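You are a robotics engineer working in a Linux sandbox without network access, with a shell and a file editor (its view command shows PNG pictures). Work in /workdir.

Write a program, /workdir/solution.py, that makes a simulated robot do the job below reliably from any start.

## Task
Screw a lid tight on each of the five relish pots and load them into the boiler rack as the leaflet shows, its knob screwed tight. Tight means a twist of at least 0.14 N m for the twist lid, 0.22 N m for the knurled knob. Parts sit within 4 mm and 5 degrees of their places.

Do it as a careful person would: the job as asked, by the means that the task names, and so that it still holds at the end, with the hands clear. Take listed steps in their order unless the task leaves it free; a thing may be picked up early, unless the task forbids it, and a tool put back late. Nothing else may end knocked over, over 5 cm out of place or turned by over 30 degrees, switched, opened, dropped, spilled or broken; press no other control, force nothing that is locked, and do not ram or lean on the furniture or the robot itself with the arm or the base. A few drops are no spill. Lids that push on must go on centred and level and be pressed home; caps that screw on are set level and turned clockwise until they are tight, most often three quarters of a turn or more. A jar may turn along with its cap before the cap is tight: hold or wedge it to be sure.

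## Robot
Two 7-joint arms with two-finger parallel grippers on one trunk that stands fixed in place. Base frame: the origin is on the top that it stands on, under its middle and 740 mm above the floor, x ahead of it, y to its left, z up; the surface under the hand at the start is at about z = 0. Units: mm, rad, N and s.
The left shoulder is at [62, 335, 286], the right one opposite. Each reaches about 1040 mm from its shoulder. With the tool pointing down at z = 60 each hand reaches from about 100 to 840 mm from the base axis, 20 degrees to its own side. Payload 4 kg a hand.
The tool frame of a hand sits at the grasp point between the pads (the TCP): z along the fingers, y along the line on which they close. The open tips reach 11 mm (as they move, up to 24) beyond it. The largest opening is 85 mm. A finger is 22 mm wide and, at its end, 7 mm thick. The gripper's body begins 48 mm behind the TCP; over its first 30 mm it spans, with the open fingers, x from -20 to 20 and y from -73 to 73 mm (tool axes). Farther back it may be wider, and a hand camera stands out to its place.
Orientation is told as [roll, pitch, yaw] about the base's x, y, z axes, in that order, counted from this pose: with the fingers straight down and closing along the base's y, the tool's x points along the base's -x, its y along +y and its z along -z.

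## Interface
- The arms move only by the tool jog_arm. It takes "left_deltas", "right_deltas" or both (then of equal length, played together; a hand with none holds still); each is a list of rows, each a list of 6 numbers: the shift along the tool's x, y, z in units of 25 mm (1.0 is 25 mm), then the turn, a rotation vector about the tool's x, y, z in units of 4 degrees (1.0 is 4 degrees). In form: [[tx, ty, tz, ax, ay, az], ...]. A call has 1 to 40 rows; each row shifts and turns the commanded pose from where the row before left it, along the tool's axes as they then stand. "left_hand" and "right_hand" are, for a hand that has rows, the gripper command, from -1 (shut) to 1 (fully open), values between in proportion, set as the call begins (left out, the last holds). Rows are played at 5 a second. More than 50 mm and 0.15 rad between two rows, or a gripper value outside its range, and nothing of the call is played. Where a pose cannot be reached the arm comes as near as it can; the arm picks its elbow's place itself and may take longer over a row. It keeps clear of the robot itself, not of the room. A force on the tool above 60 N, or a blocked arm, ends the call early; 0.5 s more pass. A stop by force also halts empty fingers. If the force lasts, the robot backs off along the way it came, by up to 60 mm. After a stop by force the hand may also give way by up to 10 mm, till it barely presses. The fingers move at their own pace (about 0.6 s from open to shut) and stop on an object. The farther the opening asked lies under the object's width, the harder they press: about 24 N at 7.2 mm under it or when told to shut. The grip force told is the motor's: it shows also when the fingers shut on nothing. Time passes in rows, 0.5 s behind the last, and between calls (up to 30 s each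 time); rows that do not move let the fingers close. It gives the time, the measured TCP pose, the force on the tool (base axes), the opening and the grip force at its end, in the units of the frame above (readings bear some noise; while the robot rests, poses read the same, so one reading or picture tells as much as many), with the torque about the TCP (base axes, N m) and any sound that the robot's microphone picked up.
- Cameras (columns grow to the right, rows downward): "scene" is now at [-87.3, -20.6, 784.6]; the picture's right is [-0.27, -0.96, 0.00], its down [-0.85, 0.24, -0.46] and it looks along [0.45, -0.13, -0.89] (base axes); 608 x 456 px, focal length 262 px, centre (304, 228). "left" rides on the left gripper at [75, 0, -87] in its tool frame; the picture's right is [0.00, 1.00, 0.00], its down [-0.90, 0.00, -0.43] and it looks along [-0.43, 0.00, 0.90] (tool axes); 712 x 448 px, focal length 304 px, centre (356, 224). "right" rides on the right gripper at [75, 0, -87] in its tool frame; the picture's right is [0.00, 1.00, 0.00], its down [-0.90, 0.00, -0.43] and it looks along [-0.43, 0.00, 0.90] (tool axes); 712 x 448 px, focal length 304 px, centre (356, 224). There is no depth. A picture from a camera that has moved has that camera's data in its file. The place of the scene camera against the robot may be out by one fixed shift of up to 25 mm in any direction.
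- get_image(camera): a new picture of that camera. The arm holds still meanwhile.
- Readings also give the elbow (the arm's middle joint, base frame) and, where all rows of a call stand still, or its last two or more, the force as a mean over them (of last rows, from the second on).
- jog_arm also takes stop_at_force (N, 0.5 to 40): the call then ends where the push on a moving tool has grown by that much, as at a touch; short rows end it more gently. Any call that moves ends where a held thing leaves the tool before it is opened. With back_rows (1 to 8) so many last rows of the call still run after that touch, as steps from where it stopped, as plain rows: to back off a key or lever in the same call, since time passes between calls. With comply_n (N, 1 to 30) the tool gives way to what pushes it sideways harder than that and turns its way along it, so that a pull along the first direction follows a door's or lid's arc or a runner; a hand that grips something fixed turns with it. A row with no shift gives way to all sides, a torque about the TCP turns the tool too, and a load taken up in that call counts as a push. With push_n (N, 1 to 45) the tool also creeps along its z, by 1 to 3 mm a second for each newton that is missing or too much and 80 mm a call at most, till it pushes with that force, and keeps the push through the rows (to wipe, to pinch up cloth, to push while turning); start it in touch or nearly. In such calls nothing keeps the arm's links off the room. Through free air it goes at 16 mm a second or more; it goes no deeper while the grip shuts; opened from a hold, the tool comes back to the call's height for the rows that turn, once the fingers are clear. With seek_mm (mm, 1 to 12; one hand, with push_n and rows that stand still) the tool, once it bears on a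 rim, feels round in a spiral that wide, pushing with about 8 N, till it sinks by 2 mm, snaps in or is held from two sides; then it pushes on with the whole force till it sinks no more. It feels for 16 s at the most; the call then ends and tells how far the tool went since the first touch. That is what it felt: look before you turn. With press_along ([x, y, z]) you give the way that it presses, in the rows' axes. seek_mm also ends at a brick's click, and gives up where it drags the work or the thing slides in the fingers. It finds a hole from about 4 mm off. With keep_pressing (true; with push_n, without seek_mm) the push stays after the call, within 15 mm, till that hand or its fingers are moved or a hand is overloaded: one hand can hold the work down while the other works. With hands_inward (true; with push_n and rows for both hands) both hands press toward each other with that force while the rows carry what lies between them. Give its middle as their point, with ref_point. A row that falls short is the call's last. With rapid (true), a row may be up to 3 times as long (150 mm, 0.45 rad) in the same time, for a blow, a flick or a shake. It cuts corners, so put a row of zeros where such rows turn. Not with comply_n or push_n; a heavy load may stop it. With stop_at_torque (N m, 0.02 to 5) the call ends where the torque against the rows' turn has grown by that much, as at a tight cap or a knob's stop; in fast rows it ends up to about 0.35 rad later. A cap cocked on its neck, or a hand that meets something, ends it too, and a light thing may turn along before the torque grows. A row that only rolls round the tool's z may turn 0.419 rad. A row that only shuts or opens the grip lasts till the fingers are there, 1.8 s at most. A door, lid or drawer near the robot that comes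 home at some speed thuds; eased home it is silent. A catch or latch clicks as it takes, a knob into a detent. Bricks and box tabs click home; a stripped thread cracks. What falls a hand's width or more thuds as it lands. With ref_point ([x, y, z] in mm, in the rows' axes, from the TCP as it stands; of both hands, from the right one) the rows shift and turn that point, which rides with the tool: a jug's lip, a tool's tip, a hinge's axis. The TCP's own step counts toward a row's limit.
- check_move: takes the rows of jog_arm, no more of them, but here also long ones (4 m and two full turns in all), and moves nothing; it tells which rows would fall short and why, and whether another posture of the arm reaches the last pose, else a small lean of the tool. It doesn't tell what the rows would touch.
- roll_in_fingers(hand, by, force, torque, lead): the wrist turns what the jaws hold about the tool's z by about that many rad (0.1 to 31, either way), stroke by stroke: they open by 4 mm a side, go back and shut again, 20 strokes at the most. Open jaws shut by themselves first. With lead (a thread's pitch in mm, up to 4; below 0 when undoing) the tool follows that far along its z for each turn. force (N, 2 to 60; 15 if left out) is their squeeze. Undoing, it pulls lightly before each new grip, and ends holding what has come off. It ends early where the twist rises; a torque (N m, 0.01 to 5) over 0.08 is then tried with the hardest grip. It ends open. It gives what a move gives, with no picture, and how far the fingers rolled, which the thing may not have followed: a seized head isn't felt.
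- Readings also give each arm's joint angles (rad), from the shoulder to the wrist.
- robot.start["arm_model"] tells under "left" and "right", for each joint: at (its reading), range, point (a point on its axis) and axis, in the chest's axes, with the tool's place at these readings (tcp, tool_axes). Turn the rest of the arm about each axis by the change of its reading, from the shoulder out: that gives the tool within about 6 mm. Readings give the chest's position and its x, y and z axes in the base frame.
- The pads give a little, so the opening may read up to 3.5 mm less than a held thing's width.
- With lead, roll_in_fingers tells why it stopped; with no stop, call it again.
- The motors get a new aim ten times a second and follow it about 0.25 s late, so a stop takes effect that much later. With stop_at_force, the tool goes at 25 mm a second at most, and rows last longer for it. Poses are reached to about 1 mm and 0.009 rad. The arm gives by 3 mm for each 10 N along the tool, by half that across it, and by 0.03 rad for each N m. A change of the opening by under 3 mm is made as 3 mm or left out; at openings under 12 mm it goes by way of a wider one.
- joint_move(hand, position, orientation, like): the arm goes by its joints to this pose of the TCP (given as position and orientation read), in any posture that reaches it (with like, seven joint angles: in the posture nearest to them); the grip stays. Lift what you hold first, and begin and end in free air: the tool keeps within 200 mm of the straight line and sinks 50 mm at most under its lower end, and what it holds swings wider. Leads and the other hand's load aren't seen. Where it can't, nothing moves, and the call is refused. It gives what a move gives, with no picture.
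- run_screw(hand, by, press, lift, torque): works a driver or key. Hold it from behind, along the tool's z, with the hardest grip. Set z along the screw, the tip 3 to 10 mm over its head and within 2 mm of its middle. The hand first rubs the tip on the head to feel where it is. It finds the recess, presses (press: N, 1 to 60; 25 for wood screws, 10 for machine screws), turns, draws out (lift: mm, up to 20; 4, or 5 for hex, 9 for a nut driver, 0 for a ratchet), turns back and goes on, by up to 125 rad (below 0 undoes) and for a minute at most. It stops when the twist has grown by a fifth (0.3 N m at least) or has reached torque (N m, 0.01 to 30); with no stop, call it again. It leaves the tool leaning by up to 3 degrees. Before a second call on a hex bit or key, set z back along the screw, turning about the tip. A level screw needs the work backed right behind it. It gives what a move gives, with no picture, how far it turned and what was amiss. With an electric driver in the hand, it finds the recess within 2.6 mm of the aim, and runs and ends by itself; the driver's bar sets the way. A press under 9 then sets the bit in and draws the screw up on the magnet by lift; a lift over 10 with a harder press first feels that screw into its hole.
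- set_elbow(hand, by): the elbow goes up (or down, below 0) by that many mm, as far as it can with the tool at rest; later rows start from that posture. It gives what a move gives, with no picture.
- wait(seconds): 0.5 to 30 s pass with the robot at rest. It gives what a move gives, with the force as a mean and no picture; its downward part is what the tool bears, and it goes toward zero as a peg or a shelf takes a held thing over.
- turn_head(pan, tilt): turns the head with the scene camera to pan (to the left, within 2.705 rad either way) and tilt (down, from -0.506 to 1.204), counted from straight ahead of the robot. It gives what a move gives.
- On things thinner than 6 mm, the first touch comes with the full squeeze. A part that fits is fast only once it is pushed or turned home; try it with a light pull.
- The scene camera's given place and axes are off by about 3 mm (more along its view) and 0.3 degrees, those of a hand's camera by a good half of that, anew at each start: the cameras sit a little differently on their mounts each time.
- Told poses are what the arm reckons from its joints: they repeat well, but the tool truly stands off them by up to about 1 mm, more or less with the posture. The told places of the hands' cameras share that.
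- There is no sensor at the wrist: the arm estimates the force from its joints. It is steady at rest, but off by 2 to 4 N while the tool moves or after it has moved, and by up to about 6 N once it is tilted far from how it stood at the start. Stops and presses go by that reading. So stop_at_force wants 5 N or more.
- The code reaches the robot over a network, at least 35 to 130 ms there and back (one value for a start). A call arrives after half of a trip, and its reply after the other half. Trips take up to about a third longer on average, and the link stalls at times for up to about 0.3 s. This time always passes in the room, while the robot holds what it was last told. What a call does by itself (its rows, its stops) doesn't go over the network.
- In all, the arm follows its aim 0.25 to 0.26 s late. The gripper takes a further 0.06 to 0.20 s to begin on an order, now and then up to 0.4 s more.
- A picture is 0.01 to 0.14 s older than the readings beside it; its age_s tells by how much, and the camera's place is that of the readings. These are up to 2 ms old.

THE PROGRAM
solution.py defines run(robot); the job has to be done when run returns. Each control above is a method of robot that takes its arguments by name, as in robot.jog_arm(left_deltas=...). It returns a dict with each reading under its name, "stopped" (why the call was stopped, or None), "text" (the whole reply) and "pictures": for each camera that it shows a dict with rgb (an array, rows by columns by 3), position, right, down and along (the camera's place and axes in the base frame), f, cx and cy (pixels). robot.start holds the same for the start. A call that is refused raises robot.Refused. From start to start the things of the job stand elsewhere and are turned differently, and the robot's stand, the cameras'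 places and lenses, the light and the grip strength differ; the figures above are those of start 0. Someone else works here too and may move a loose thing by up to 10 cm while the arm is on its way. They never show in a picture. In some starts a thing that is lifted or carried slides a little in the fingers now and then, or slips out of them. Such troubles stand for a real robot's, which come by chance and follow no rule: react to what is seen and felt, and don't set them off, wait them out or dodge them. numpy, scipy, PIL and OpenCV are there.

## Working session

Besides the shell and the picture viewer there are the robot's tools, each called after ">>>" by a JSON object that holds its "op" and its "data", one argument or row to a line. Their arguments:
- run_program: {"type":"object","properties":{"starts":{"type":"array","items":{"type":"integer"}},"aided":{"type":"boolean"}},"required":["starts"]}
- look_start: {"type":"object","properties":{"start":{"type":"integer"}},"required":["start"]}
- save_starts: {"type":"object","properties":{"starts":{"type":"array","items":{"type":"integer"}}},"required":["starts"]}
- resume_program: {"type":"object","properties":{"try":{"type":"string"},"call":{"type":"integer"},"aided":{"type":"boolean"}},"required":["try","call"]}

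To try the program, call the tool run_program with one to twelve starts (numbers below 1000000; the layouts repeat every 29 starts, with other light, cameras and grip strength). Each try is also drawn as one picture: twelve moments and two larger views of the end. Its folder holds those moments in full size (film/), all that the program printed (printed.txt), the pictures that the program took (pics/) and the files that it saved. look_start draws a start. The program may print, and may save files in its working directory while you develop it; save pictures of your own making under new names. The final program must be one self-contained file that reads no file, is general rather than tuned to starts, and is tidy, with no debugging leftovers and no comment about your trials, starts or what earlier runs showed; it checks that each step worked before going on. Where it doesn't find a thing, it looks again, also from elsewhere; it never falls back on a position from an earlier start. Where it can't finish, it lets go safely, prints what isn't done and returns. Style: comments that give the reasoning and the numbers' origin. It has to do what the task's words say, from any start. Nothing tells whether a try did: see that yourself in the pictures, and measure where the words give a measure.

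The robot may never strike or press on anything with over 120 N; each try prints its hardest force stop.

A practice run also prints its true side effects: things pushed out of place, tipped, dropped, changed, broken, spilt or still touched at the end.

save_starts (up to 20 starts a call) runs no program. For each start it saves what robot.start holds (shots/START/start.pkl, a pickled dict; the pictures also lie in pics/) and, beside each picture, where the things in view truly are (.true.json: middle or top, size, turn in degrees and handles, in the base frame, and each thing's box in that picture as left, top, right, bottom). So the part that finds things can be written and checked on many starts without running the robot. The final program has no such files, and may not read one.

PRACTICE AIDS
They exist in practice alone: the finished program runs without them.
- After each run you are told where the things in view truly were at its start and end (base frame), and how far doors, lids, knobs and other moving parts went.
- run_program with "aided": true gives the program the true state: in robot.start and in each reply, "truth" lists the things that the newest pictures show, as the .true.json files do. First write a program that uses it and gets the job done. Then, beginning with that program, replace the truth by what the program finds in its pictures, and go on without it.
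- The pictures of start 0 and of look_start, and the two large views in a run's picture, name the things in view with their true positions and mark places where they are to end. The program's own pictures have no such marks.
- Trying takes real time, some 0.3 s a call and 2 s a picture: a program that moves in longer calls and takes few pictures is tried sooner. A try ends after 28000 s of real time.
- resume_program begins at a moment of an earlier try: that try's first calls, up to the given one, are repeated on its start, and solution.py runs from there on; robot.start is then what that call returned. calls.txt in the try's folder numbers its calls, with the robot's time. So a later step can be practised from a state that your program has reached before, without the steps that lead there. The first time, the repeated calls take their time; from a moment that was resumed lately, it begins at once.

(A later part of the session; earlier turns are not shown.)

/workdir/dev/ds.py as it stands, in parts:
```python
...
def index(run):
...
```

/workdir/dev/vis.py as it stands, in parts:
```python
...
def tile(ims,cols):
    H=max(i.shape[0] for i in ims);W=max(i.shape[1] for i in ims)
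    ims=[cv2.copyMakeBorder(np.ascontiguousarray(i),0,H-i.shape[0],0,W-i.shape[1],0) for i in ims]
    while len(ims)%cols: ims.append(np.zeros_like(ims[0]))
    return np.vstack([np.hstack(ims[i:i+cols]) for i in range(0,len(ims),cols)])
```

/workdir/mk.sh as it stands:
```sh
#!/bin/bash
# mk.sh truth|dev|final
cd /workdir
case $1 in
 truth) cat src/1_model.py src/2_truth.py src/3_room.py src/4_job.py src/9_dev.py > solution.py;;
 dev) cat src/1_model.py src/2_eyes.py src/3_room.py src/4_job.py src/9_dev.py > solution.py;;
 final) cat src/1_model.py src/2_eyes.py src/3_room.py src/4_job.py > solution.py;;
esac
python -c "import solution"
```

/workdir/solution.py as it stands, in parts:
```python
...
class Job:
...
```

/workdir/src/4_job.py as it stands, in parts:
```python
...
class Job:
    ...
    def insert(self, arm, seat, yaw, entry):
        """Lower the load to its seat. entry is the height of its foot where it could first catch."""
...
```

```bash
cd /workdir; cat > /tmp/a.py <<'E'
import sys; sys.path.insert(0,'dev')
from ds import *; from vis import *
R=index('021_start5')
for i,r in enumerate(R): print(i,r['n'],r['step'],r['who'].split('/')[-1],r['cam'],np.round(r['position']).tolist(),r['load'] and r['load']['kind'])
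ims=[cv2.imread(r['file']) for r in R[:7]]+[cv2.imread(R[7]['file']),cv2.imread(R[8]['file'])]
cv2.imwrite('v/a.png',cv2.resize(tile(ims,3),None,fx=.85,fy=.85,interpolation=cv2.INTER_AREA))
E
python /tmp/a.py | head -50
```

```text
0 6 finding the parts from_head scene [-102.0, -39.0, 780.0] None
1 8 finding the parts from_head scene [-102.0, 39.0, 780.0] None
2 10 finding the parts from_head scene [-90.0, -0.0, 780.0] None
3 11 finding the parts begin left [508.0, 249.0, 486.0] None
4 13 finding the parts begin left [621.0, 229.0, 514.0] None
5 15 finding the parts begin right [509.0, -251.0, 487.0] None
6 17 finding the parts begin right [624.0, -231.0, 515.0] None
7 23 finding the parts true_up left [204.0, -72.0, 261.0] None
8 26 finding the parts true_up left [333.0, 1.0, 262.0] None
9 31 finding the parts true_up right [333.0, -51.0, 261.0] None
10 35 finding the parts true_up right [209.0, 30.0, 261.0] None
11 38 setting the divider pick right [199.0, -599.0, 261.0] None
12 42 setting the divider pick right [190.0, -585.0, 164.0] None
13 48 setting the divider check_hold right [344.0, 19.0, 263.0] divider
14 56 turning the divider look_at_rack right [344.0, 19.0, 258.0] None
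15 61 setting pot 1 pick left [323.0, 67.0, 270.0] None
16 63 setting pot 1 pick left [324.0, 67.0, 188.0] None
17 69 setting pot 1 check_hold left [220.0, -148.0, 275.0] pot
18 76 setting pot 1 set_pot left [220.0, -147.0, 269.0] None
19 79 setting pot 2 pick left [117.0, 9.0, 269.0] None
20 81 setting pot 2 pick left [116.0, 9.0, 188.0] None
21 87 setting pot 2 check_hold left [366.0, -99.0, 277.0] pot
22 93 setting pot 2 set_pot left [366.0, -100.0, 270.0] None
23 98 setting pot 3 pick right [191.0, 276.0, 269.0] None
24 101 setting pot 3 pick right [192.0, 276.0, 188.0] None
25 107 setting pot 3 check_hold right [367.0, 55.0, 277.0] pot
26 112 setting pot 3 set_pot right [367.0, 54.0, 270.0] None
27 115 setting pot 4 pick right [270.0, 317.0, 268.0] None
28 120 setting pot 4 pick right [269.0, 317.0, 188.0] None
29 126 setting pot 4 check_hold right [222.0, 103.0, 276.0] pot
30 132 setting pot 4 set_pot right [221.0, 102.0, 270.0] None
31 135 setting pot 5 pick right [6.0, 178.0, 270.0] None
32 140 setting pot 5 pick right [6.0, 178.0, 190.0] None
33 146 setting pot 5 check_hold right [281.0, -22.0, 276.0] pot
34 154 setting pot 5 set_pot right [281.0, -22.0, 270.0] None
35 157 setting lid 1 pick right [448.0, -3.0, 238.0] None
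36 159 setting lid 1 pick right [448.0, -4.0, 132.0] None
37 165 setting lid 1 check_hold right [179.0, -42.0, 293.0] lid
38 177 tightening lid 1 lift_out right [268.0, -4.0, 276.0] None
39 185 tightening lid 1 check_hold right [437.0, -296.0, 320.0] closed pot
40 205 putting back pot 1 check_hold right [269.0, -3.0, 301.0] closed pot
41 213 putting back pot 1 put_back right [268.0, -5.0, 272.0] None
42 216 setting lid 2 pick right [333.0, -141.0, 240.0] None
43 218 setting lid 2 pick right [333.0, -140.0, 132.0] None
44 224 setting lid 2 check_hold right [254.0, -1.0, 292.0] lid
45 235 tightening lid 2 lift_out right [366.0, -100.0, 276.0] None
46 243 tightening lid 2 check_hold right [437.0, -296.0, 320.0] closed pot
47 258 putting back pot 2 check_hold right [368.0, -98.0, 302.0] closed pot
48 263 putting back pot 2 put_back right [368.0, -99.0, 272.0] None
49 268 setting lid 3 pick left [118.0, -168.0, 226.0] None
```

View /workdir/v/a.png

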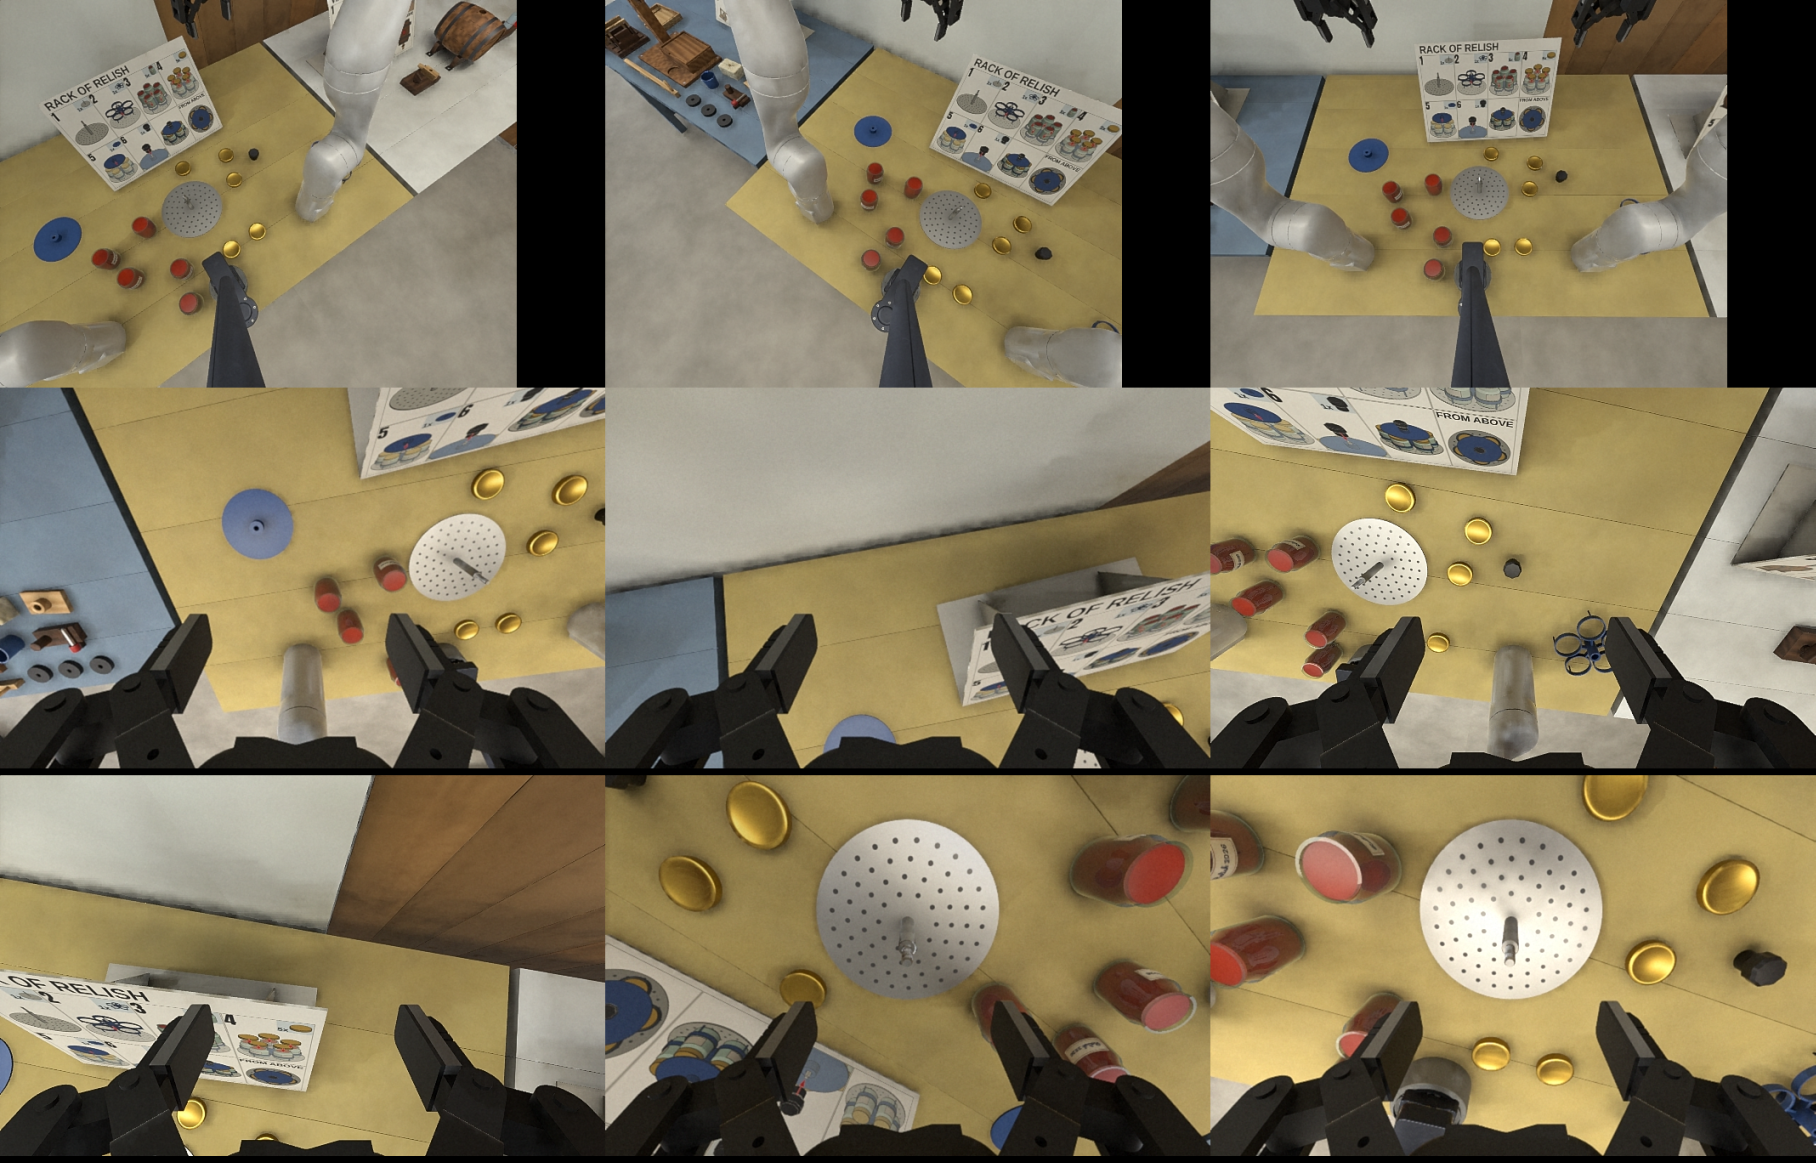

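```bash
cd /workdir; cat > /tmp/a.py <<'E'
import sys; sys.path.insert(0,'dev')
from ds import *; from vis import *
R=index('021_start5')
ims=[cv2.imread(R[i]['file']) for i in (11,12,13,14,16,17,33,34,37,38,39,40)]
cv2.imwrite('v/a.png',cv2.resize(tile(ims,3),None,fx=.85,fy=.85,interpolation=cv2.INTER_AREA))
E
python /tmp/a.py
```

```text
(no output)
```

View /workdir/v/a.png

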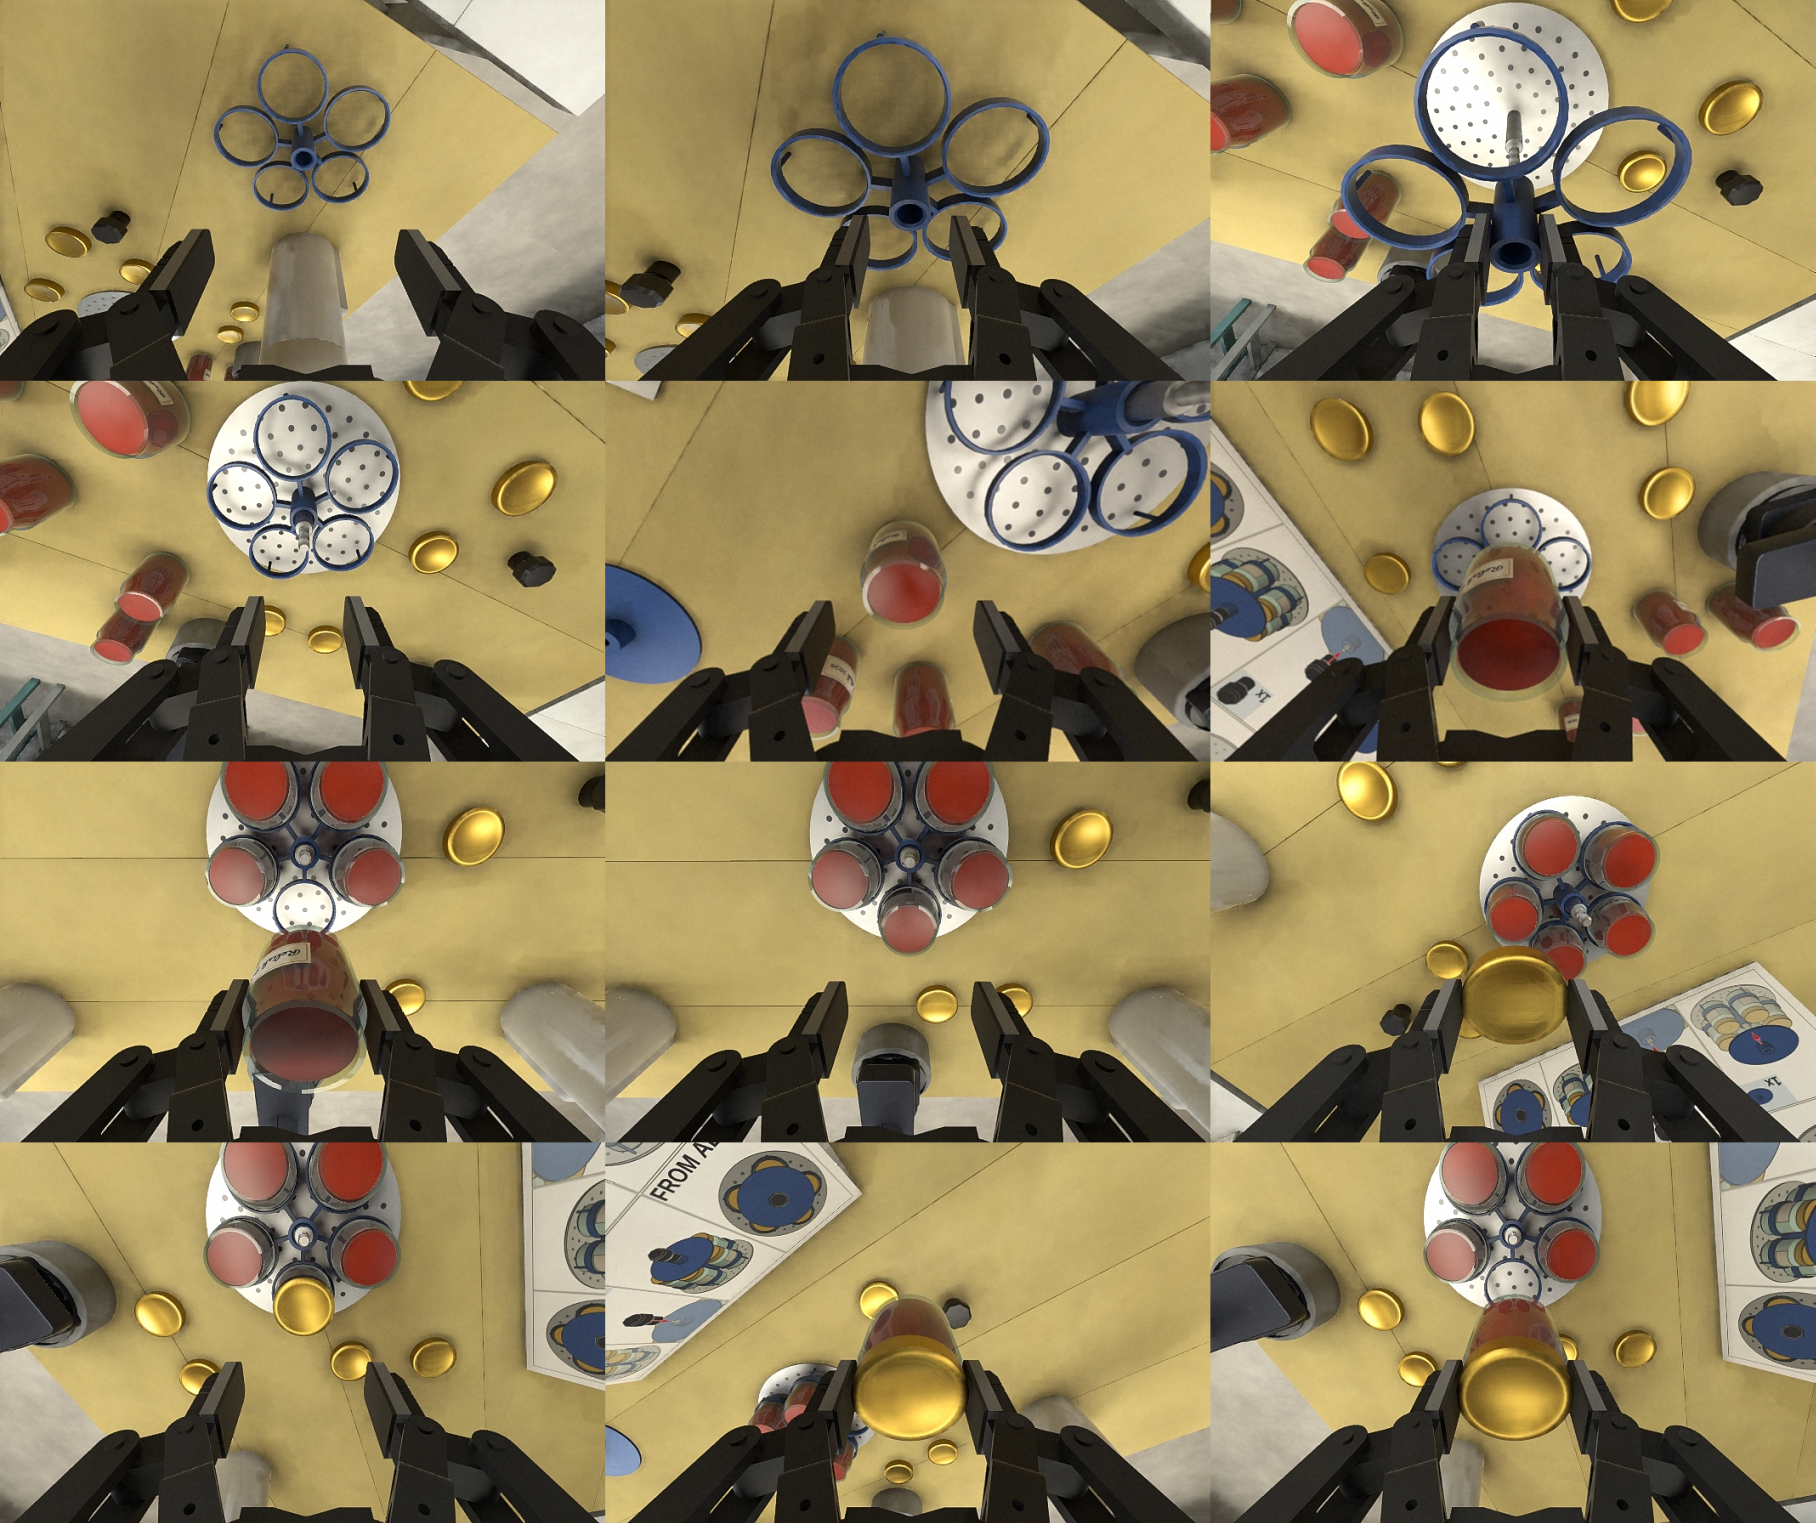

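```bash
cd /workdir; ./mk.sh truth; cat >> solution.py <<'E'

Job.steps=lambda self:[("finding the parts", self.begin)]
Job.finish=lambda self:None
E
python -c "import solution"
```

```text
(no output)
```

>>> {"op": "run_program", "data": {
  "starts": [30,32,33,35,36,38,41,42,43,46,47,48],
  "aided": true
}}

```text
start 30: the program ran to its end; ended at 67 s after 36 calls; force stops 0; side effects: none; picture: runs/022_start30/film.png
truly, at the start (base frame, mm): boiler rack middle [360.0, 132.0, 52.0], turned 83.0 degrees; ring divider middle [324.0, -335.0, 26.0], turned -90.0 degrees; relish pot middle [340.0, 318.0, 34.0], turned 168.0 degrees; relish pot middle [443.0, 281.0, 34.0], turned -91.0 degrees; relish pot middle [223.0, 601.0, 34.0], turned -98.0 degrees; relish pot middle [445.0, 402.0, 34.0], turned 46.0 degrees; relish pot middle [149.0, 206.0, 34.0], turned 81.0 degrees; clamp disc middle [430.0, 548.0, 9.0], turned -165.0 degrees; twist lid middle [257.0, -192.0, 6.0], turned -165.0 degrees; twist lid middle [124.0, -204.0, 6.0], turned 109.0 degrees; twist lid middle [151.0, -89.0, 6.0], turned 141.0 degrees; twist lid middle [260.0, -80.0, 6.0], turned -126.0 degrees; twist lid middle [413.0, -71.0, 6.0], turned -90.0 degrees; knurled knob middle [160.0, 112.0, 17.0], turned -71.0 degrees; leaflet middle [633.0, 117.0, 133.0], turned -105.0 degrees
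truly, at the end (base frame, mm): boiler rack middle [360.0, 132.0, 52.0], turned 83.0 degrees; ring divider middle [324.0, -335.0, 26.0], turned -90.0 degrees; relish pot middle [340.0, 318.0, 34.0], turned 168.0 degrees; relish pot middle [443.0, 281.0, 34.0], turned -91.0 degrees; relish pot middle [223.0, 601.0, 34.0], turned -98.0 degrees; relish pot middle [445.0, 402.0, 34.0], turned 46.0 degrees; relish pot middle [149.0, 206.0, 34.0], turned 81.0 degrees; clamp disc middle [430.0, 548.0, 9.0], turned -165.0 degrees; twist lid middle [257.0, -192.0, 6.0], turned -165.0 degrees; twist lid middle [124.0, -204.0, 6.0], turned 109.0 degrees; twist lid middle [151.0, -89.0, 6.0], turned 141.0 degrees; twist lid middle [260.0, -80.0, 6.0], turned -126.0 degrees; twist lid middle [413.0, -71.0, 6.0], turned -90.0 degrees; knurled knob middle [160.0, 112.0, 17.0], turned -71.0 degrees; leaflet middle [633.0, 117.0, 133.0], turned -105.0 degrees
table (np.float64(-50.0), np.float64(-530.0)) (np.float64(840.0), np.float64(690.0)) Leaflet(front=array([540.27112068, 141.84662833,   0.        ]), back=array([ 0.96592583, -0.25881905,  0.        ]))
The rack is loaded.

start 32: the program ran to its end; ended at 67 s after 36 calls; force stops 0; side effects: none; picture: runs/022_start32/film.png
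truly, at the start (base frame, mm): boiler rack middle [470.0, -50.0, 52.0], turned 0.0 degrees; ring divider middle [868.0, -165.0, 26.0], turned -119.0 degrees; relish pot middle [418.0, -291.0, 34.0], turned -52.0 degrees; relish pot middle [534.0, -199.0, 34.0], turned 166.0 degrees; relish pot middle [207.0, -224.0, 34.0], turned -8.0 degrees; relish pot middle [307.0, -134.0, 34.0], turned 93.0 degrees; relish pot middle [291.0, 21.0, 34.0], turned 10.0 degrees; clamp disc middle [131.0, 108.0, 9.0], turned 2.0 degrees; twist lid middle [628.0, -273.0, 6.0], turned 20.0 degrees; twist lid middle [611.0, -101.0, 6.0], turned -85.0 degrees; twist lid middle [629.0, 11.0, 6.0], turned 57.0 degrees; twist lid middle [744.0, 1.0, 6.0], turned -12.0 degrees; twist lid middle [787.0, 92.0, 6.0], turned -176.0 degrees; knurled knob middle [494.0, 102.0, 17.0], turned -170.0 degrees; leaflet middle [447.0, 266.0, 133.0], turned -1.0 degrees
truly, at the end (base frame, mm): boiler rack middle [470.0, -50.0, 52.0], turned 0.0 degrees; ring divider middle [868.0, -165.0, 26.0], turned -119.0 degrees; relish pot middle [418.0, -291.0, 34.0], turned -52.0 degrees; relish pot middle [534.0, -199.0, 34.0], turned 166.0 degrees; relish pot middle [207.0, -224.0, 34.0], turned -8.0 degrees; relish pot middle [307.0, -134.0, 34.0], turned 93.0 degrees; relish pot middle [291.0, 21.0, 34.0], turned 10.0 degrees; clamp disc middle [131.0, 108.0, 9.0], turned 2.0 degrees; twist lid middle [628.0, -273.0, 6.0], turned 20.0 degrees; twist lid middle [611.0, -101.0, 6.0], turned -85.0 degrees; twist lid middle [629.0, 11.0, 6.0], turned 57.0 degrees; twist lid middle [744.0, 1.0, 6.0], turned -12.0 degrees; twist lid middle [787.0, 92.0, 6.0], turned -176.0 degrees; knurled knob middle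 [494.0, 102.0, 17.0], turned -170.0 degrees; leaflet middle [447.0, 266.0, 133.0], turned -1.0 degrees
table (np.float64(-130.0), np.float64(-410.0)) (np.float64(1100.0), np.float64(480.0)) Leaflet(front=array([445.32456898, 170.01462126,   0.        ]), back=array([0.01745241, 0.9998477 , 0.        ]))
The rack is loaded.

start 33: the program ran to its end; ended at 63 s after 36 calls; force stops 0; side effects: none; picture: runs/022_start33/film.png
truly, at the start (base frame, mm): boiler rack middle [493.0, -43.0, 52.0], turned -3.0 degrees; ring divider middle [885.0, -67.0, 26.0], turned 76.0 degrees; relish pot middle [331.0, -75.0, 34.0], turned -62.0 degrees; relish pot middle [195.0, -91.0, 34.0], turned -99.0 degrees; relish pot middle [341.0, 31.0, 34.0], turned 52.0 degrees; relish pot middle [335.0, -196.0, 34.0], turned 125.0 degrees; relish pot middle [97.0, -91.0, 34.0], turned 146.0 degrees; clamp disc middle [44.0, 136.0, 9.0], turned 85.0 degrees; twist lid middle [547.0, -288.0, 6.0], turned -51.0 degrees; twist lid middle [615.0, -192.0, 6.0], turned 113.0 degrees; twist lid middle [657.0, -88.0, 6.0], turned -161.0 degrees; twist lid middle [684.0, -279.0, 6.0], turned 103.0 degrees; twist lid middle [701.0, -4.0, 6.0], turned -178.0 degrees; knurled knob middle [682.0, 133.0, 17.0], turned 22.0 degrees; leaflet middle [413.0, 255.0, 133.0], turned 15.0 degrees
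truly, at the end (base frame, mm): boiler rack middle [493.0, -43.0, 52.0], turned -3.0 degrees; ring divider middle [885.0, -67.0, 26.0], turned 76.0 degrees; relish pot middle [331.0, -75.0, 34.0], turned -62.0 degrees; relish pot middle [195.0, -91.0, 34.0], turned -99.0 degrees; relish pot middle [341.0, 31.0, 34.0], turned 52.0 degrees; relish pot middle [335.0, -196.0, 34.0], turned 125.0 degrees; relish pot middle [97.0, -91.0, 34.0], turned 146.0 degrees; clamp disc middle [44.0, 136.0, 9.0], turned 85.0 degrees; twist lid middle [547.0, -288.0, 6.0], turned -51.0 degrees; twist lid middle [615.0, -192.0, 6.0], turned 113.0 degrees; twist lid middle [657.0, -88.0, 6.0], turned -161.0 degrees; twist lid middle [684.0, -279.0, 6.0], turned 103.0 degrees; twist lid middle [701.0, -4.0, 6.0], turned -178.0 degrees; knurled knob middle [682.0, 133.0, 17.0], turned 22.0 degrees; leaflet middle [413.0, 255.0, 133.0], turned 15.0 degrees
table (np.float64(-140.0), np.float64(-410.0)) (np.float64(1120.0), np.float64(490.0)) Leaflet(front=array([437.84662833, 162.27112068,   0.        ]), back=array([-0.25881905,  0.96592583,  0.        ]))
The rack is loaded.

start 35: the program ran to its end; ended at 47 s after 27 calls; force stops 0; side effects: none; picture: runs/022_start35/film.png
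truly, at the start (base frame, mm): boiler rack middle [529.0, 246.0, 52.0], turned 2.0 degrees; ring divider middle [123.0, 184.0, 26.0], turned 178.0 degrees; relish pot middle [597.0, 70.0, 34.0], turned 75.0 degrees; relish pot middle [695.0, 274.0, 34.0], turned -6.0 degrees; relish pot middle [806.0, 313.0, 34.0], turned -173.0 degrees; relish pot middle [693.0, 125.0, 34.0], turned 158.0 degrees; relish pot middle [965.0, 306.0, 34.0], turned -68.0 degrees; clamp disc middle [947.0, 72.0, 9.0], turned 155.0 degrees; twist lid middle [332.0, 370.0, 6.0], turned -164.0 degrees; twist lid middle [359.0, 16.0, 6.0], turned 68.0 degrees; twist lid middle [350.0, 165.0, 6.0], turned -171.0 degrees; twist lid middle [452.0, 392.0, 6.0], turned -171.0 degrees; twist lid middle [478.0, 35.0, 6.0], turned 56.0 degrees; knurled knob middle [268.0, 122.0, 17.0], turned -163.0 degrees; leaflet middle [626.0, -161.0, 133.0], turned 176.0 degrees
truly, at the end (base frame, mm): boiler rack middle [529.0, 246.0, 52.0], turned 2.0 degrees; ring divider middle [123.0, 184.0, 26.0], turned 178.0 degrees; relish pot middle [597.0, 70.0, 34.0], turned 75.0 degrees; relish pot middle [695.0, 274.0, 34.0], turned -6.0 degrees; relish pot middle [693.0, 125.0, 34.0], turned 158.0 degrees; relish pot middle [965.0, 306.0, 34.0], turned -68.0 degrees; clamp disc middle [947.0, 72.0, 9.0], turned 155.0 degrees; twist lid middle [332.0, 370.0, 6.0], turned -164.0 degrees; twist lid middle [359.0, 16.0, 6.0], turned 68.0 degrees; twist lid middle [350.0, 165.0, 6.0], turned -171.0 degrees; twist lid middle [452.0, 392.0, 6.0], turned -171.0 degrees; twist lid middle [478.0, 35.0, 6.0], turned 56.0 degrees; knurled knob middle [268.0, 122.0, 17.0], turned -163.0 degrees; leaflet middle [626.0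, -161.0, 133.0], turned 176.0 degrees
table (np.float64(-70.0), np.float64(-390.0)) (np.float64(1170.0), np.float64(500.0)) Leaflet(front=array([632.69662148, -65.23385118,   0.        ]), back=array([-0.06975647, -0.99756405,  0.        ]))
The rack is loaded.

start 36: the program ran to its end; ended at 65 s after 35 calls; force stops 0; side effects: none; picture: runs/022_start36/film.png
truly, at the start (base frame, mm): boiler rack middle [337.0, -141.0, 52.0], turned -84.0 degrees; ring divider middle [416.0, -551.0, 26.0], turned -165.0 degrees; relish pot middle [323.0, 163.0, 34.0], turned 148.0 degrees; relish pot middle [367.0, 43.0, 34.0], turned -8.0 degrees; relish pot middle [91.0, 231.0, 34.0], turned -114.0 degrees; relish pot middle [141.0, 23.0, 34.0], turned 9.0 degrees; relish pot middle [191.0, 137.0, 34.0], turned 142.0 degrees; clamp disc middle [358.0, 302.0, 9.0], turned 0.0 degrees; twist lid middle [258.0, -461.0, 6.0], turned -102.0 degrees; twist lid middle [191.0, -328.0, 6.0], turned -124.0 degrees; twist lid middle [273.0, -323.0, 6.0], turned -87.0 degrees; twist lid middle [101.0, -128.0, 6.0], turned 161.0 degrees; twist lid middle [358.0, -332.0, 6.0], turned 161.0 degrees; knurled knob middle [493.0, -375.0, 17.0], turned 7.0 degrees; leaflet middle [605.0, -99.0, 133.0], turned -82.0 degrees; tap handle middle [280.0, -1075.0, 30.0], turned -20.0 degrees
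truly, at the end (base frame, mm): boiler rack middle [337.0, -141.0, 52.0], turned -84.0 degrees; ring divider middle [416.0, -551.0, 26.0], turned -165.0 degrees; relish pot middle [323.0, 163.0, 34.0], turned 148.0 degrees; relish pot middle [367.0, 43.0, 34.0], turned -8.0 degrees; relish pot middle [91.0, 231.0, 34.0], turned -114.0 degrees; relish pot middle [141.0, 23.0, 34.0], turned 9.0 degrees; relish pot middle [191.0, 137.0, 34.0], turned 142.0 degrees; clamp disc middle [358.0, 302.0, 9.0], turned 0.0 degrees; twist lid middle [258.0, -461.0, 6.0], turned -102.0 degrees; twist lid middle [191.0, -328.0, 6.0], turned -124.0 degrees; twist lid middle [273.0, -323.0, 6.0], turned -87.0 degrees; twist lid middle [101.0, -128.0, 6.0], turned 161.0 degrees; twist lid middle [358.0, -332.0, 6.0], turned 161.0 degrees; knurled knob middle [493.0, -375.0, 17.0], turned 7.0 degrees; leaflet middle [605.0, -99.0, 133.0], turned -82.0 degrees
table (np.float64(-40.0), np.float64(-750.0)) (np.float64(860.0), np.float64(490.0)) Leaflet(front=array([ 509.9342654 , -112.36061769,    0.        ]), back=array([0.99026807, 0.1391731 , 0.        ]))
The rack is loaded.

start 38: the program ran to its end; ended at 66 s after 36 calls; force stops 0; side effects: none; picture: runs/022_start38/film.png
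truly, at the start (base frame, mm): boiler rack middle [336.0, 80.0, 52.0], turned 92.0 degrees; ring divider middle [-114.0, 168.0, 26.0], turned 24.0 degrees; relish pot middle [636.0, 242.0, 34.0], turned -68.0 degrees; relish pot middle [687.0, 109.0, 34.0], turned 26.0 degrees; relish pot middle [529.0, 170.0, 34.0], turned -31.0 degrees; relish pot middle [587.0, -9.0, 34.0], turned 3.0 degrees; relish pot middle [406.0, -81.0, 34.0], turned -121.0 degrees; clamp disc middle [802.0, -43.0, 9.0], turned -72.0 degrees; twist lid middle [273.0, 236.0, 6.0], turned 155.0 degrees; twist lid middle [112.0, -182.0, 6.0], turned -16.0 degrees; twist lid middle [141.0, 242.0, 6.0], turned -74.0 degrees; twist lid middle [155.0, 159.0, 6.0], turned 111.0 degrees; twist lid middle [307.0, -81.0, 6.0], turned -85.0 degrees; knurled knob middle [204.0, -74.0, 17.0], turned 106.0 degrees; leaflet middle [431.0, -254.0, 133.0], turned -180.0 degrees
truly, at the end (base frame, mm): boiler rack middle [336.0, 80.0, 52.0], turned 92.0 degrees; ring divider middle [-114.0, 168.0, 26.0], turned 24.0 degrees; relish pot middle [636.0, 242.0, 34.0], turned -68.0 degrees; relish pot middle [687.0, 109.0, 34.0], turned 26.0 degrees; relish pot middle [529.0, 170.0, 34.0], turned -31.0 degrees; relish pot middle [587.0, -9.0, 34.0], turned 3.0 degrees; relish pot middle [406.0, -81.0, 34.0], turned -121.0 degrees; clamp disc middle [802.0, -43.0, 9.0], turned -72.0 degrees; twist lid middle [273.0, 236.0, 6.0], turned 155.0 degrees; twist lid middle [112.0, -182.0, 6.0], turned -16.0 degrees; twist lid middle [141.0, 242.0, 6.0], turned -74.0 degrees; twist lid middle [155.0, 159.0, 6.0], turned 111.0 degrees; twist lid middle [307.0, -81.0, 6.0], turned -85.0 degrees; knurled knob middle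 [204.0, -74.0, 17.0], turned 106.0 degrees; leaflet middle [431.0, -254.0, 133.0], turned -180.0 degrees
table (np.float64(-280.0), np.float64(-480.0)) (np.float64(950.0), np.float64(410.0)) Leaflet(front=array([ 431., -158.,    0.]), back=array([ 6.123234e-17, -1.000000e+00,  0.000000e+00]))
The rack is loaded.

start 41: the program ran to its end; ended at 67 s after 36 calls; force stops 0; side effects: none; picture: runs/022_start41/film.png
truly, at the start (base frame, mm): boiler rack middle [220.0, -128.0, 52.0], turned 159.0 degrees; ring divider middle [386.0, -547.0, 26.0], turned 154.0 degrees; relish pot middle [310.0, 61.0, 34.0], turned -117.0 degrees; relish pot middle [398.0, 164.0, 34.0], turned 116.0 degrees; relish pot middle [163.0, 60.0, 34.0], turned -170.0 degrees; relish pot middle [290.0, 179.0, 34.0], turned -78.0 degrees; relish pot middle [172.0, 202.0, 34.0], turned 131.0 degrees; clamp disc middle [359.0, 367.0, 9.0], turned 134.0 degrees; twist lid middle [35.0, -166.0, 6.0], turned 65.0 degrees; twist lid middle [239.0, -308.0, 6.0], turned 32.0 degrees; twist lid middle [457.0, -388.0, 6.0], turned 174.0 degrees; twist lid middle [450.0, -270.0, 6.0], turned 147.0 degrees; twist lid middle [394.0, -44.0, 6.0], turned -167.0 degrees; knurled knob middle [450.0, -191.0, 17.0], turned -41.0 degrees; leaflet middle [615.0, -59.0, 133.0], turned -86.0 degrees
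truly, at the end (base frame, mm): boiler rack middle [220.0, -128.0, 52.0], turned 159.0 degrees; ring divider middle [386.0, -547.0, 26.0], turned 154.0 degrees; relish pot middle [310.0, 61.0, 34.0], turned -117.0 degrees; relish pot middle [398.0, 164.0, 34.0], turned 116.0 degrees; relish pot middle [163.0, 60.0, 34.0], turned -170.0 degrees; relish pot middle [290.0, 179.0, 34.0], turned -78.0 degrees; relish pot middle [172.0, 202.0, 34.0], turned 131.0 degrees; clamp disc middle [359.0, 367.0, 9.0], turned 134.0 degrees; twist lid middle [35.0, -166.0, 6.0], turned 65.0 degrees; twist lid middle [239.0, -308.0, 6.0], turned 32.0 degrees; twist lid middle [457.0, -388.0, 6.0], turned 174.0 degrees; twist lid middle [450.0, -270.0, 6.0], turned 147.0 degrees; twist lid middle [394.0, -44.0, 6.0], turned -167.0 degrees; knurled knob middle [450.0, -191.0, 17.0], turned -41.0 degrees; leaflet middle [615.0, -59.0, 133.0], turned -86.0 degrees
table (np.float64(-50.0), np.float64(-730.0)) (np.float64(840.0), np.float64(490.0)) Leaflet(front=array([519.23385118, -65.69662148,   0.        ]), back=array([0.99756405, 0.06975647, 0.        ]))
The rack is loaded.

start 42: the program ran to its end; ended at 67 s after 36 calls; force stops 0; side effects: none; picture: runs/022_start42/film.png
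truly, at the start (base frame, mm): boiler rack middle [327.0, 17.0, 52.0], turned -95.0 degrees; ring divider middle [274.0, -433.0, 26.0], turned -43.0 degrees; relish pot middle [169.0, 443.0, 34.0], turned -49.0 degrees; relish pot middle [292.0, 260.0, 34.0], turned 44.0 degrees; relish pot middle [58.0, 208.0, 34.0], turned -25.0 degrees; relish pot middle [184.0, 178.0, 34.0], turned 75.0 degrees; relish pot middle [422.0, 207.0, 34.0], turned 44.0 degrees; clamp disc middle [310.0, 445.0, 9.0], turned 88.0 degrees; twist lid middle [302.0, -135.0, 6.0], turned -70.0 degrees; twist lid middle [111.0, 37.0, 6.0], turned -179.0 degrees; twist lid middle [307.0, -261.0, 6.0], turned -17.0 degrees; twist lid middle [76.0, -95.0, 6.0], turned 36.0 degrees; twist lid middle [403.0, -173.0, 6.0], turned -72.0 degrees; knurled knob middle [426.0, -259.0, 17.0], turned -17.0 degrees; leaflet middle [612.0, -57.0, 133.0], turned -88.0 degrees
truly, at the end (base frame, mm): boiler rack middle [327.0, 17.0, 52.0], turned -95.0 degrees; ring divider middle [274.0, -433.0, 26.0], turned -43.0 degrees; relish pot middle [292.0, 260.0, 34.0], turned 44.0 degrees; relish pot middle [58.0, 208.0, 34.0], turned -25.0 degrees; relish pot middle [184.0, 178.0, 34.0], turned 75.0 degrees; relish pot middle [422.0, 207.0, 34.0], turned 44.0 degrees; clamp disc middle [310.0, 445.0, 9.0], turned 88.0 degrees; twist lid middle [302.0, -135.0, 6.0], turned -70.0 degrees; twist lid middle [111.0, 37.0, 6.0], turned -179.0 degrees; twist lid middle [307.0, -261.0, 6.0], turned -17.0 degrees; twist lid middle [76.0, -95.0, 6.0], turned 36.0 degrees; twist lid middle [403.0, -173.0, 6.0], turned -72.0 degrees; knurled knob middle [426.0, -259.0, 17.0], turned -17.0 degrees; leaflet middle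 [612.0, -57.0, 133.0], turned -88.0 degrees
table (np.float64(-50.0), np.float64(-640.0)) (np.float64(850.0), np.float64(590.0)) Leaflet(front=array([516.05848061, -60.35035168,   0.        ]), back=array([0.99939083, 0.0348995 , 0.        ]))
The rack is loaded.

start 43: the program ran to its end; ended at 68 s after 36 calls; force stops 0; side effects: none; picture: runs/022_start43/film.png
truly, at the start (base frame, mm): boiler rack middle [430.0, 50.0, 52.0], turned 180.0 degrees; ring divider middle [-4.0, 150.0, 26.0], turned 176.0 degrees; relish pot middle [637.0, -39.0, 34.0], turned -122.0 degrees; relish pot middle [766.0, 307.0, 34.0], turned 161.0 degrees; relish pot middle [754.0, 136.0, 34.0], turned -172.0 degrees; relish pot middle [470.0, -97.0, 34.0], turned 74.0 degrees; relish pot middle [453.0, 251.0, 34.0], turned 115.0 degrees; clamp disc middle [870.0, -49.0, 9.0], turned 179.0 degrees; twist lid middle [342.0, 196.0, 6.0], turned -172.0 degrees; twist lid middle [187.0, 106.0, 6.0], turned 178.0 degrees; twist lid middle [209.0, 250.0, 6.0], turned 101.0 degrees; twist lid middle [265.0, 72.0, 6.0], turned 164.0 degrees; twist lid middle [245.0, -21.0, 6.0], turned 96.0 degrees; knurled knob middle [395.0, -101.0, 17.0], turned -46.0 degrees; leaflet middle [452.0, -273.0, 133.0], turned 175.0 degrees
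truly, at the end (base frame, mm): boiler rack middle [430.0, 50.0, 52.0], turned 180.0 degrees; ring divider middle [-4.0, 150.0, 26.0], turned 176.0 degrees; relish pot middle [637.0, -39.0, 34.0], turned -122.0 degrees; relish pot middle [766.0, 307.0, 34.0], turned 161.0 degrees; relish pot middle [754.0, 136.0, 34.0], turned -172.0 degrees; relish pot middle [470.0, -97.0, 34.0], turned 74.0 degrees; relish pot middle [453.0, 251.0, 34.0], turned 115.0 degrees; clamp disc middle [870.0, -49.0, 9.0], turned 179.0 degrees; twist lid middle [342.0, 196.0, 6.0], turned -172.0 degrees; twist lid middle [187.0, 106.0, 6.0], turned 178.0 degrees; twist lid middle [209.0, 250.0, 6.0], turned 101.0 degrees; twist lid middle [265.0, 72.0, 6.0], turned 164.0 degrees; twist lid middle [245.0, -21.0, 6.0], turned 96.0 degrees; knurled knob middle [395.0, -101.0, 17.0], turned -46.0 degrees; leaflet middle [452.0, -273.0, 133.0], turned 175.0 degrees
table (np.float64(-180.0), np.float64(-470.0)) (np.float64(1050.0), np.float64(400.0)) Leaflet(front=array([ 460.3669513 , -177.36530898,    0.        ]), back=array([-0.08715574, -0.9961947 ,  0.        ]))
The rack is loaded.

start 46: the program ran to its end; ended at 68 s after 36 calls; force stops 0; side effects: none; picture: runs/022_start46/film.png
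truly, at the start (base frame, mm): boiler rack middle [300.0, 80.0, 52.0], turned -90.0 degrees; ring divider middle [431.0, -326.0, 26.0], turned -50.0 degrees; relish pot middle [251.0, 371.0, 34.0], turned -97.0 degrees; relish pot middle [335.0, 280.0, 34.0], turned 123.0 degrees; relish pot middle [481.0, 434.0, 34.0], turned 110.0 degrees; relish pot middle [383.0, 376.0, 34.0], turned -46.0 degrees; relish pot middle [193.0, 524.0, 34.0], turned -43.0 degrees; clamp disc middle [335.0, 545.0, 9.0], turned -76.0 degrees; twist lid middle [451.0, -34.0, 6.0], turned -66.0 degrees; twist lid middle [354.0, -157.0, 6.0], turned -11.0 degrees; twist lid middle [365.0, -62.0, 6.0], turned 173.0 degrees; twist lid middle [140.0, -1.0, 6.0], turned 50.0 degrees; twist lid middle [442.0, 219.0, 6.0], turned 76.0 degrees; knurled knob middle [147.0, -91.0, 17.0], turned 135.0 degrees; leaflet middle [630.0, 111.0, 133.0], turned -93.0 degrees
truly, at the end (base frame, mm): boiler rack middle [300.0, 80.0, 52.0], turned -90.0 degrees; ring divider middle [431.0, -326.0, 26.0], turned -50.0 degrees; relish pot middle [251.0, 371.0, 34.0], turned -97.0 degrees; relish pot middle [335.0, 280.0, 34.0], turned 123.0 degrees; relish pot middle [481.0, 434.0, 34.0], turned 110.0 degrees; relish pot middle [383.0, 376.0, 34.0], turned -46.0 degrees; relish pot middle [193.0, 524.0, 34.0], turned -43.0 degrees; clamp disc middle [335.0, 545.0, 9.0], turned -76.0 degrees; twist lid middle [451.0, -34.0, 6.0], turned -66.0 degrees; twist lid middle [354.0, -157.0, 6.0], turned -11.0 degrees; twist lid middle [365.0, -62.0, 6.0], turned 173.0 degrees; twist lid middle [140.0, -1.0, 6.0], turned 50.0 degrees; twist lid middle [442.0, 219.0, 6.0], turned 76.0 degrees; knurled knob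 middle [147.0, -91.0, 17.0], turned 135.0 degrees; leaflet middle [630.0, 111.0, 133.0], turned -93.0 degrees
table (np.float64(-50.0), np.float64(-540.0)) (np.float64(850.0), np.float64(690.0)) Leaflet(front=array([534.13156466, 116.0242518 ,   0.        ]), back=array([ 0.99862953, -0.05233596,  0.        ]))
The rack is loaded.

start 47: the program ran to its end; ended at 66 s after 35 calls; force stops 0; side effects: none; picture: runs/022_start47/film.png
truly, at the start (base frame, mm): boiler rack middle [358.0, -137.0, 52.0], turned 179.0 degrees; ring divider middle [370.0, -549.0, 26.0], turned -109.0 degrees; relish pot middle [191.0, 57.0, 34.0], turned -87.0 degrees; relish pot middle [272.0, 168.0, 34.0], turned -99.0 degrees; relish pot middle [435.0, 15.0, 34.0], turned -158.0 degrees; relish pot middle [146.0, 158.0, 34.0], turned 171.0 degrees; relish pot middle [338.0, 38.0, 34.0], turned -12.0 degrees; clamp disc middle [463.0, 188.0, 9.0], turned -179.0 degrees; twist lid middle [136.0, -241.0, 6.0], turned 0.0 degrees; twist lid middle [123.0, -133.0, 6.0], turned 117.0 degrees; twist lid middle [408.0, -378.0, 6.0], turned -84.0 degrees; twist lid middle [316.0, -300.0, 6.0], turned -52.0 degrees; knurled knob middle [162.0, -362.0, 17.0], turned 170.0 degrees; leaflet middle [627.0, -177.0, 133.0], turned -92.0 degrees
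truly, at the end (base frame, mm): boiler rack middle [358.0, -137.0, 52.0], turned 179.0 degrees; ring divider middle [370.0, -549.0, 26.0], turned -109.0 degrees; relish pot middle [191.0, 57.0, 34.0], turned -87.0 degrees; relish pot middle [272.0, 168.0, 34.0], turned -99.0 degrees; relish pot middle [435.0, 15.0, 34.0], turned -158.0 degrees; relish pot middle [146.0, 158.0, 34.0], turned 171.0 degrees; relish pot middle [338.0, 38.0, 34.0], turned -12.0 degrees; clamp disc middle [463.0, 188.0, 9.0], turned -179.0 degrees; twist lid middle [136.0, -241.0, 6.0], turned 0.0 degrees; twist lid middle [123.0, -133.0, 6.0], turned 117.0 degrees; twist lid middle [130.0, -469.0, 6.0], turned -124.0 degrees; twist lid middle [408.0, -378.0, 6.0], turned -84.0 degrees; twist lid middle [316.0, -300.0, 6.0], turned -52.0 degrees; knurled knob middle [162.0, -362.0, 17.0], turned 170.0 degrees; leaflet middle [627.0, -177.0, 133.0], turned -92.0 degrees
table (np.float64(-40.0), np.float64(-720.0)) (np.float64(850.0), np.float64(500.0)) Leaflet(front=array([ 531.05848061, -173.64964832,    0.        ]), back=array([ 0.99939083, -0.0348995 ,  0.        ]))
The rack is loaded.

start 48: the program ran to its end; ended at 65 s after 35 calls; force stops 0; side effects: none; picture: runs/022_start48/film.png
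truly, at the start (base frame, mm): boiler rack middle [297.0, -153.0, 52.0], turned 91.0 degrees; ring divider middle [270.0, -560.0, 26.0], turned 146.0 degrees; relish pot middle [218.0, 23.0, 34.0], turned -39.0 degrees; relish pot middle [65.0, 187.0, 34.0], turned -152.0 degrees; relish pot middle [194.0, 171.0, 34.0], turned -90.0 degrees; relish pot middle [403.0, 93.0, 34.0], turned 83.0 degrees; relish pot middle [283.0, 179.0, 34.0], turned -131.0 degrees; clamp disc middle [231.0, 371.0, 9.0], turned 15.0 degrees; twist lid middle [245.0, -318.0, 6.0], turned -150.0 degrees; twist lid middle [149.0, -216.0, 6.0], turned -64.0 degrees; twist lid middle [164.0, -353.0, 6.0], turned -173.0 degrees; twist lid middle [434.0, -349.0, 6.0], turned -57.0 degrees; twist lid middle [444.0, -257.0, 6.0], turned -170.0 degrees; knurled knob middle [340.0, -346.0, 17.0], turned 39.0 degrees; leaflet middle [629.0, -143.0, 133.0], turned -78.0 degrees
truly, at the end (base frame, mm): boiler rack middle [297.0, -153.0, 52.0], turned 91.0 degrees; ring divider middle [270.0, -560.0, 26.0], turned 146.0 degrees; relish pot middle [218.0, 23.0, 34.0], turned -39.0 degrees; relish pot middle [65.0, 187.0, 34.0], turned -152.0 degrees; relish pot middle [194.0, 171.0, 34.0], turned -90.0 degrees; relish pot middle [403.0, 93.0, 34.0], turned 83.0 degrees; relish pot middle [283.0, 179.0, 34.0], turned -131.0 degrees; clamp disc middle [231.0, 371.0, 9.0], turned 15.0 degrees; twist lid middle [245.0, -318.0, 6.0], turned -150.0 degrees; twist lid middle [149.0, -216.0, 6.0], turned -64.0 degrees; twist lid middle [164.0, -353.0, 6.0], turned -173.0 degrees; twist lid middle [434.0, -349.0, 6.0], turned -57.0 degrees; twist lid middle [444.0, -257.0, 6.0], turned -170.0 degrees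; knurled knob middle [340.0, -346.0, 17.0], turned 39.0 degrees; leaflet middle [629.0, -143.0, 133.0], turned -78.0 degrees
table (np.float64(-50.0), np.float64(-730.0)) (np.float64(840.0), np.float64(490.0)) Leaflet(front=array([ 535.09783033, -162.95952232,    0.        ]), back=array([0.9781476 , 0.20791169, 0.        ]))
The rack is loaded.
```

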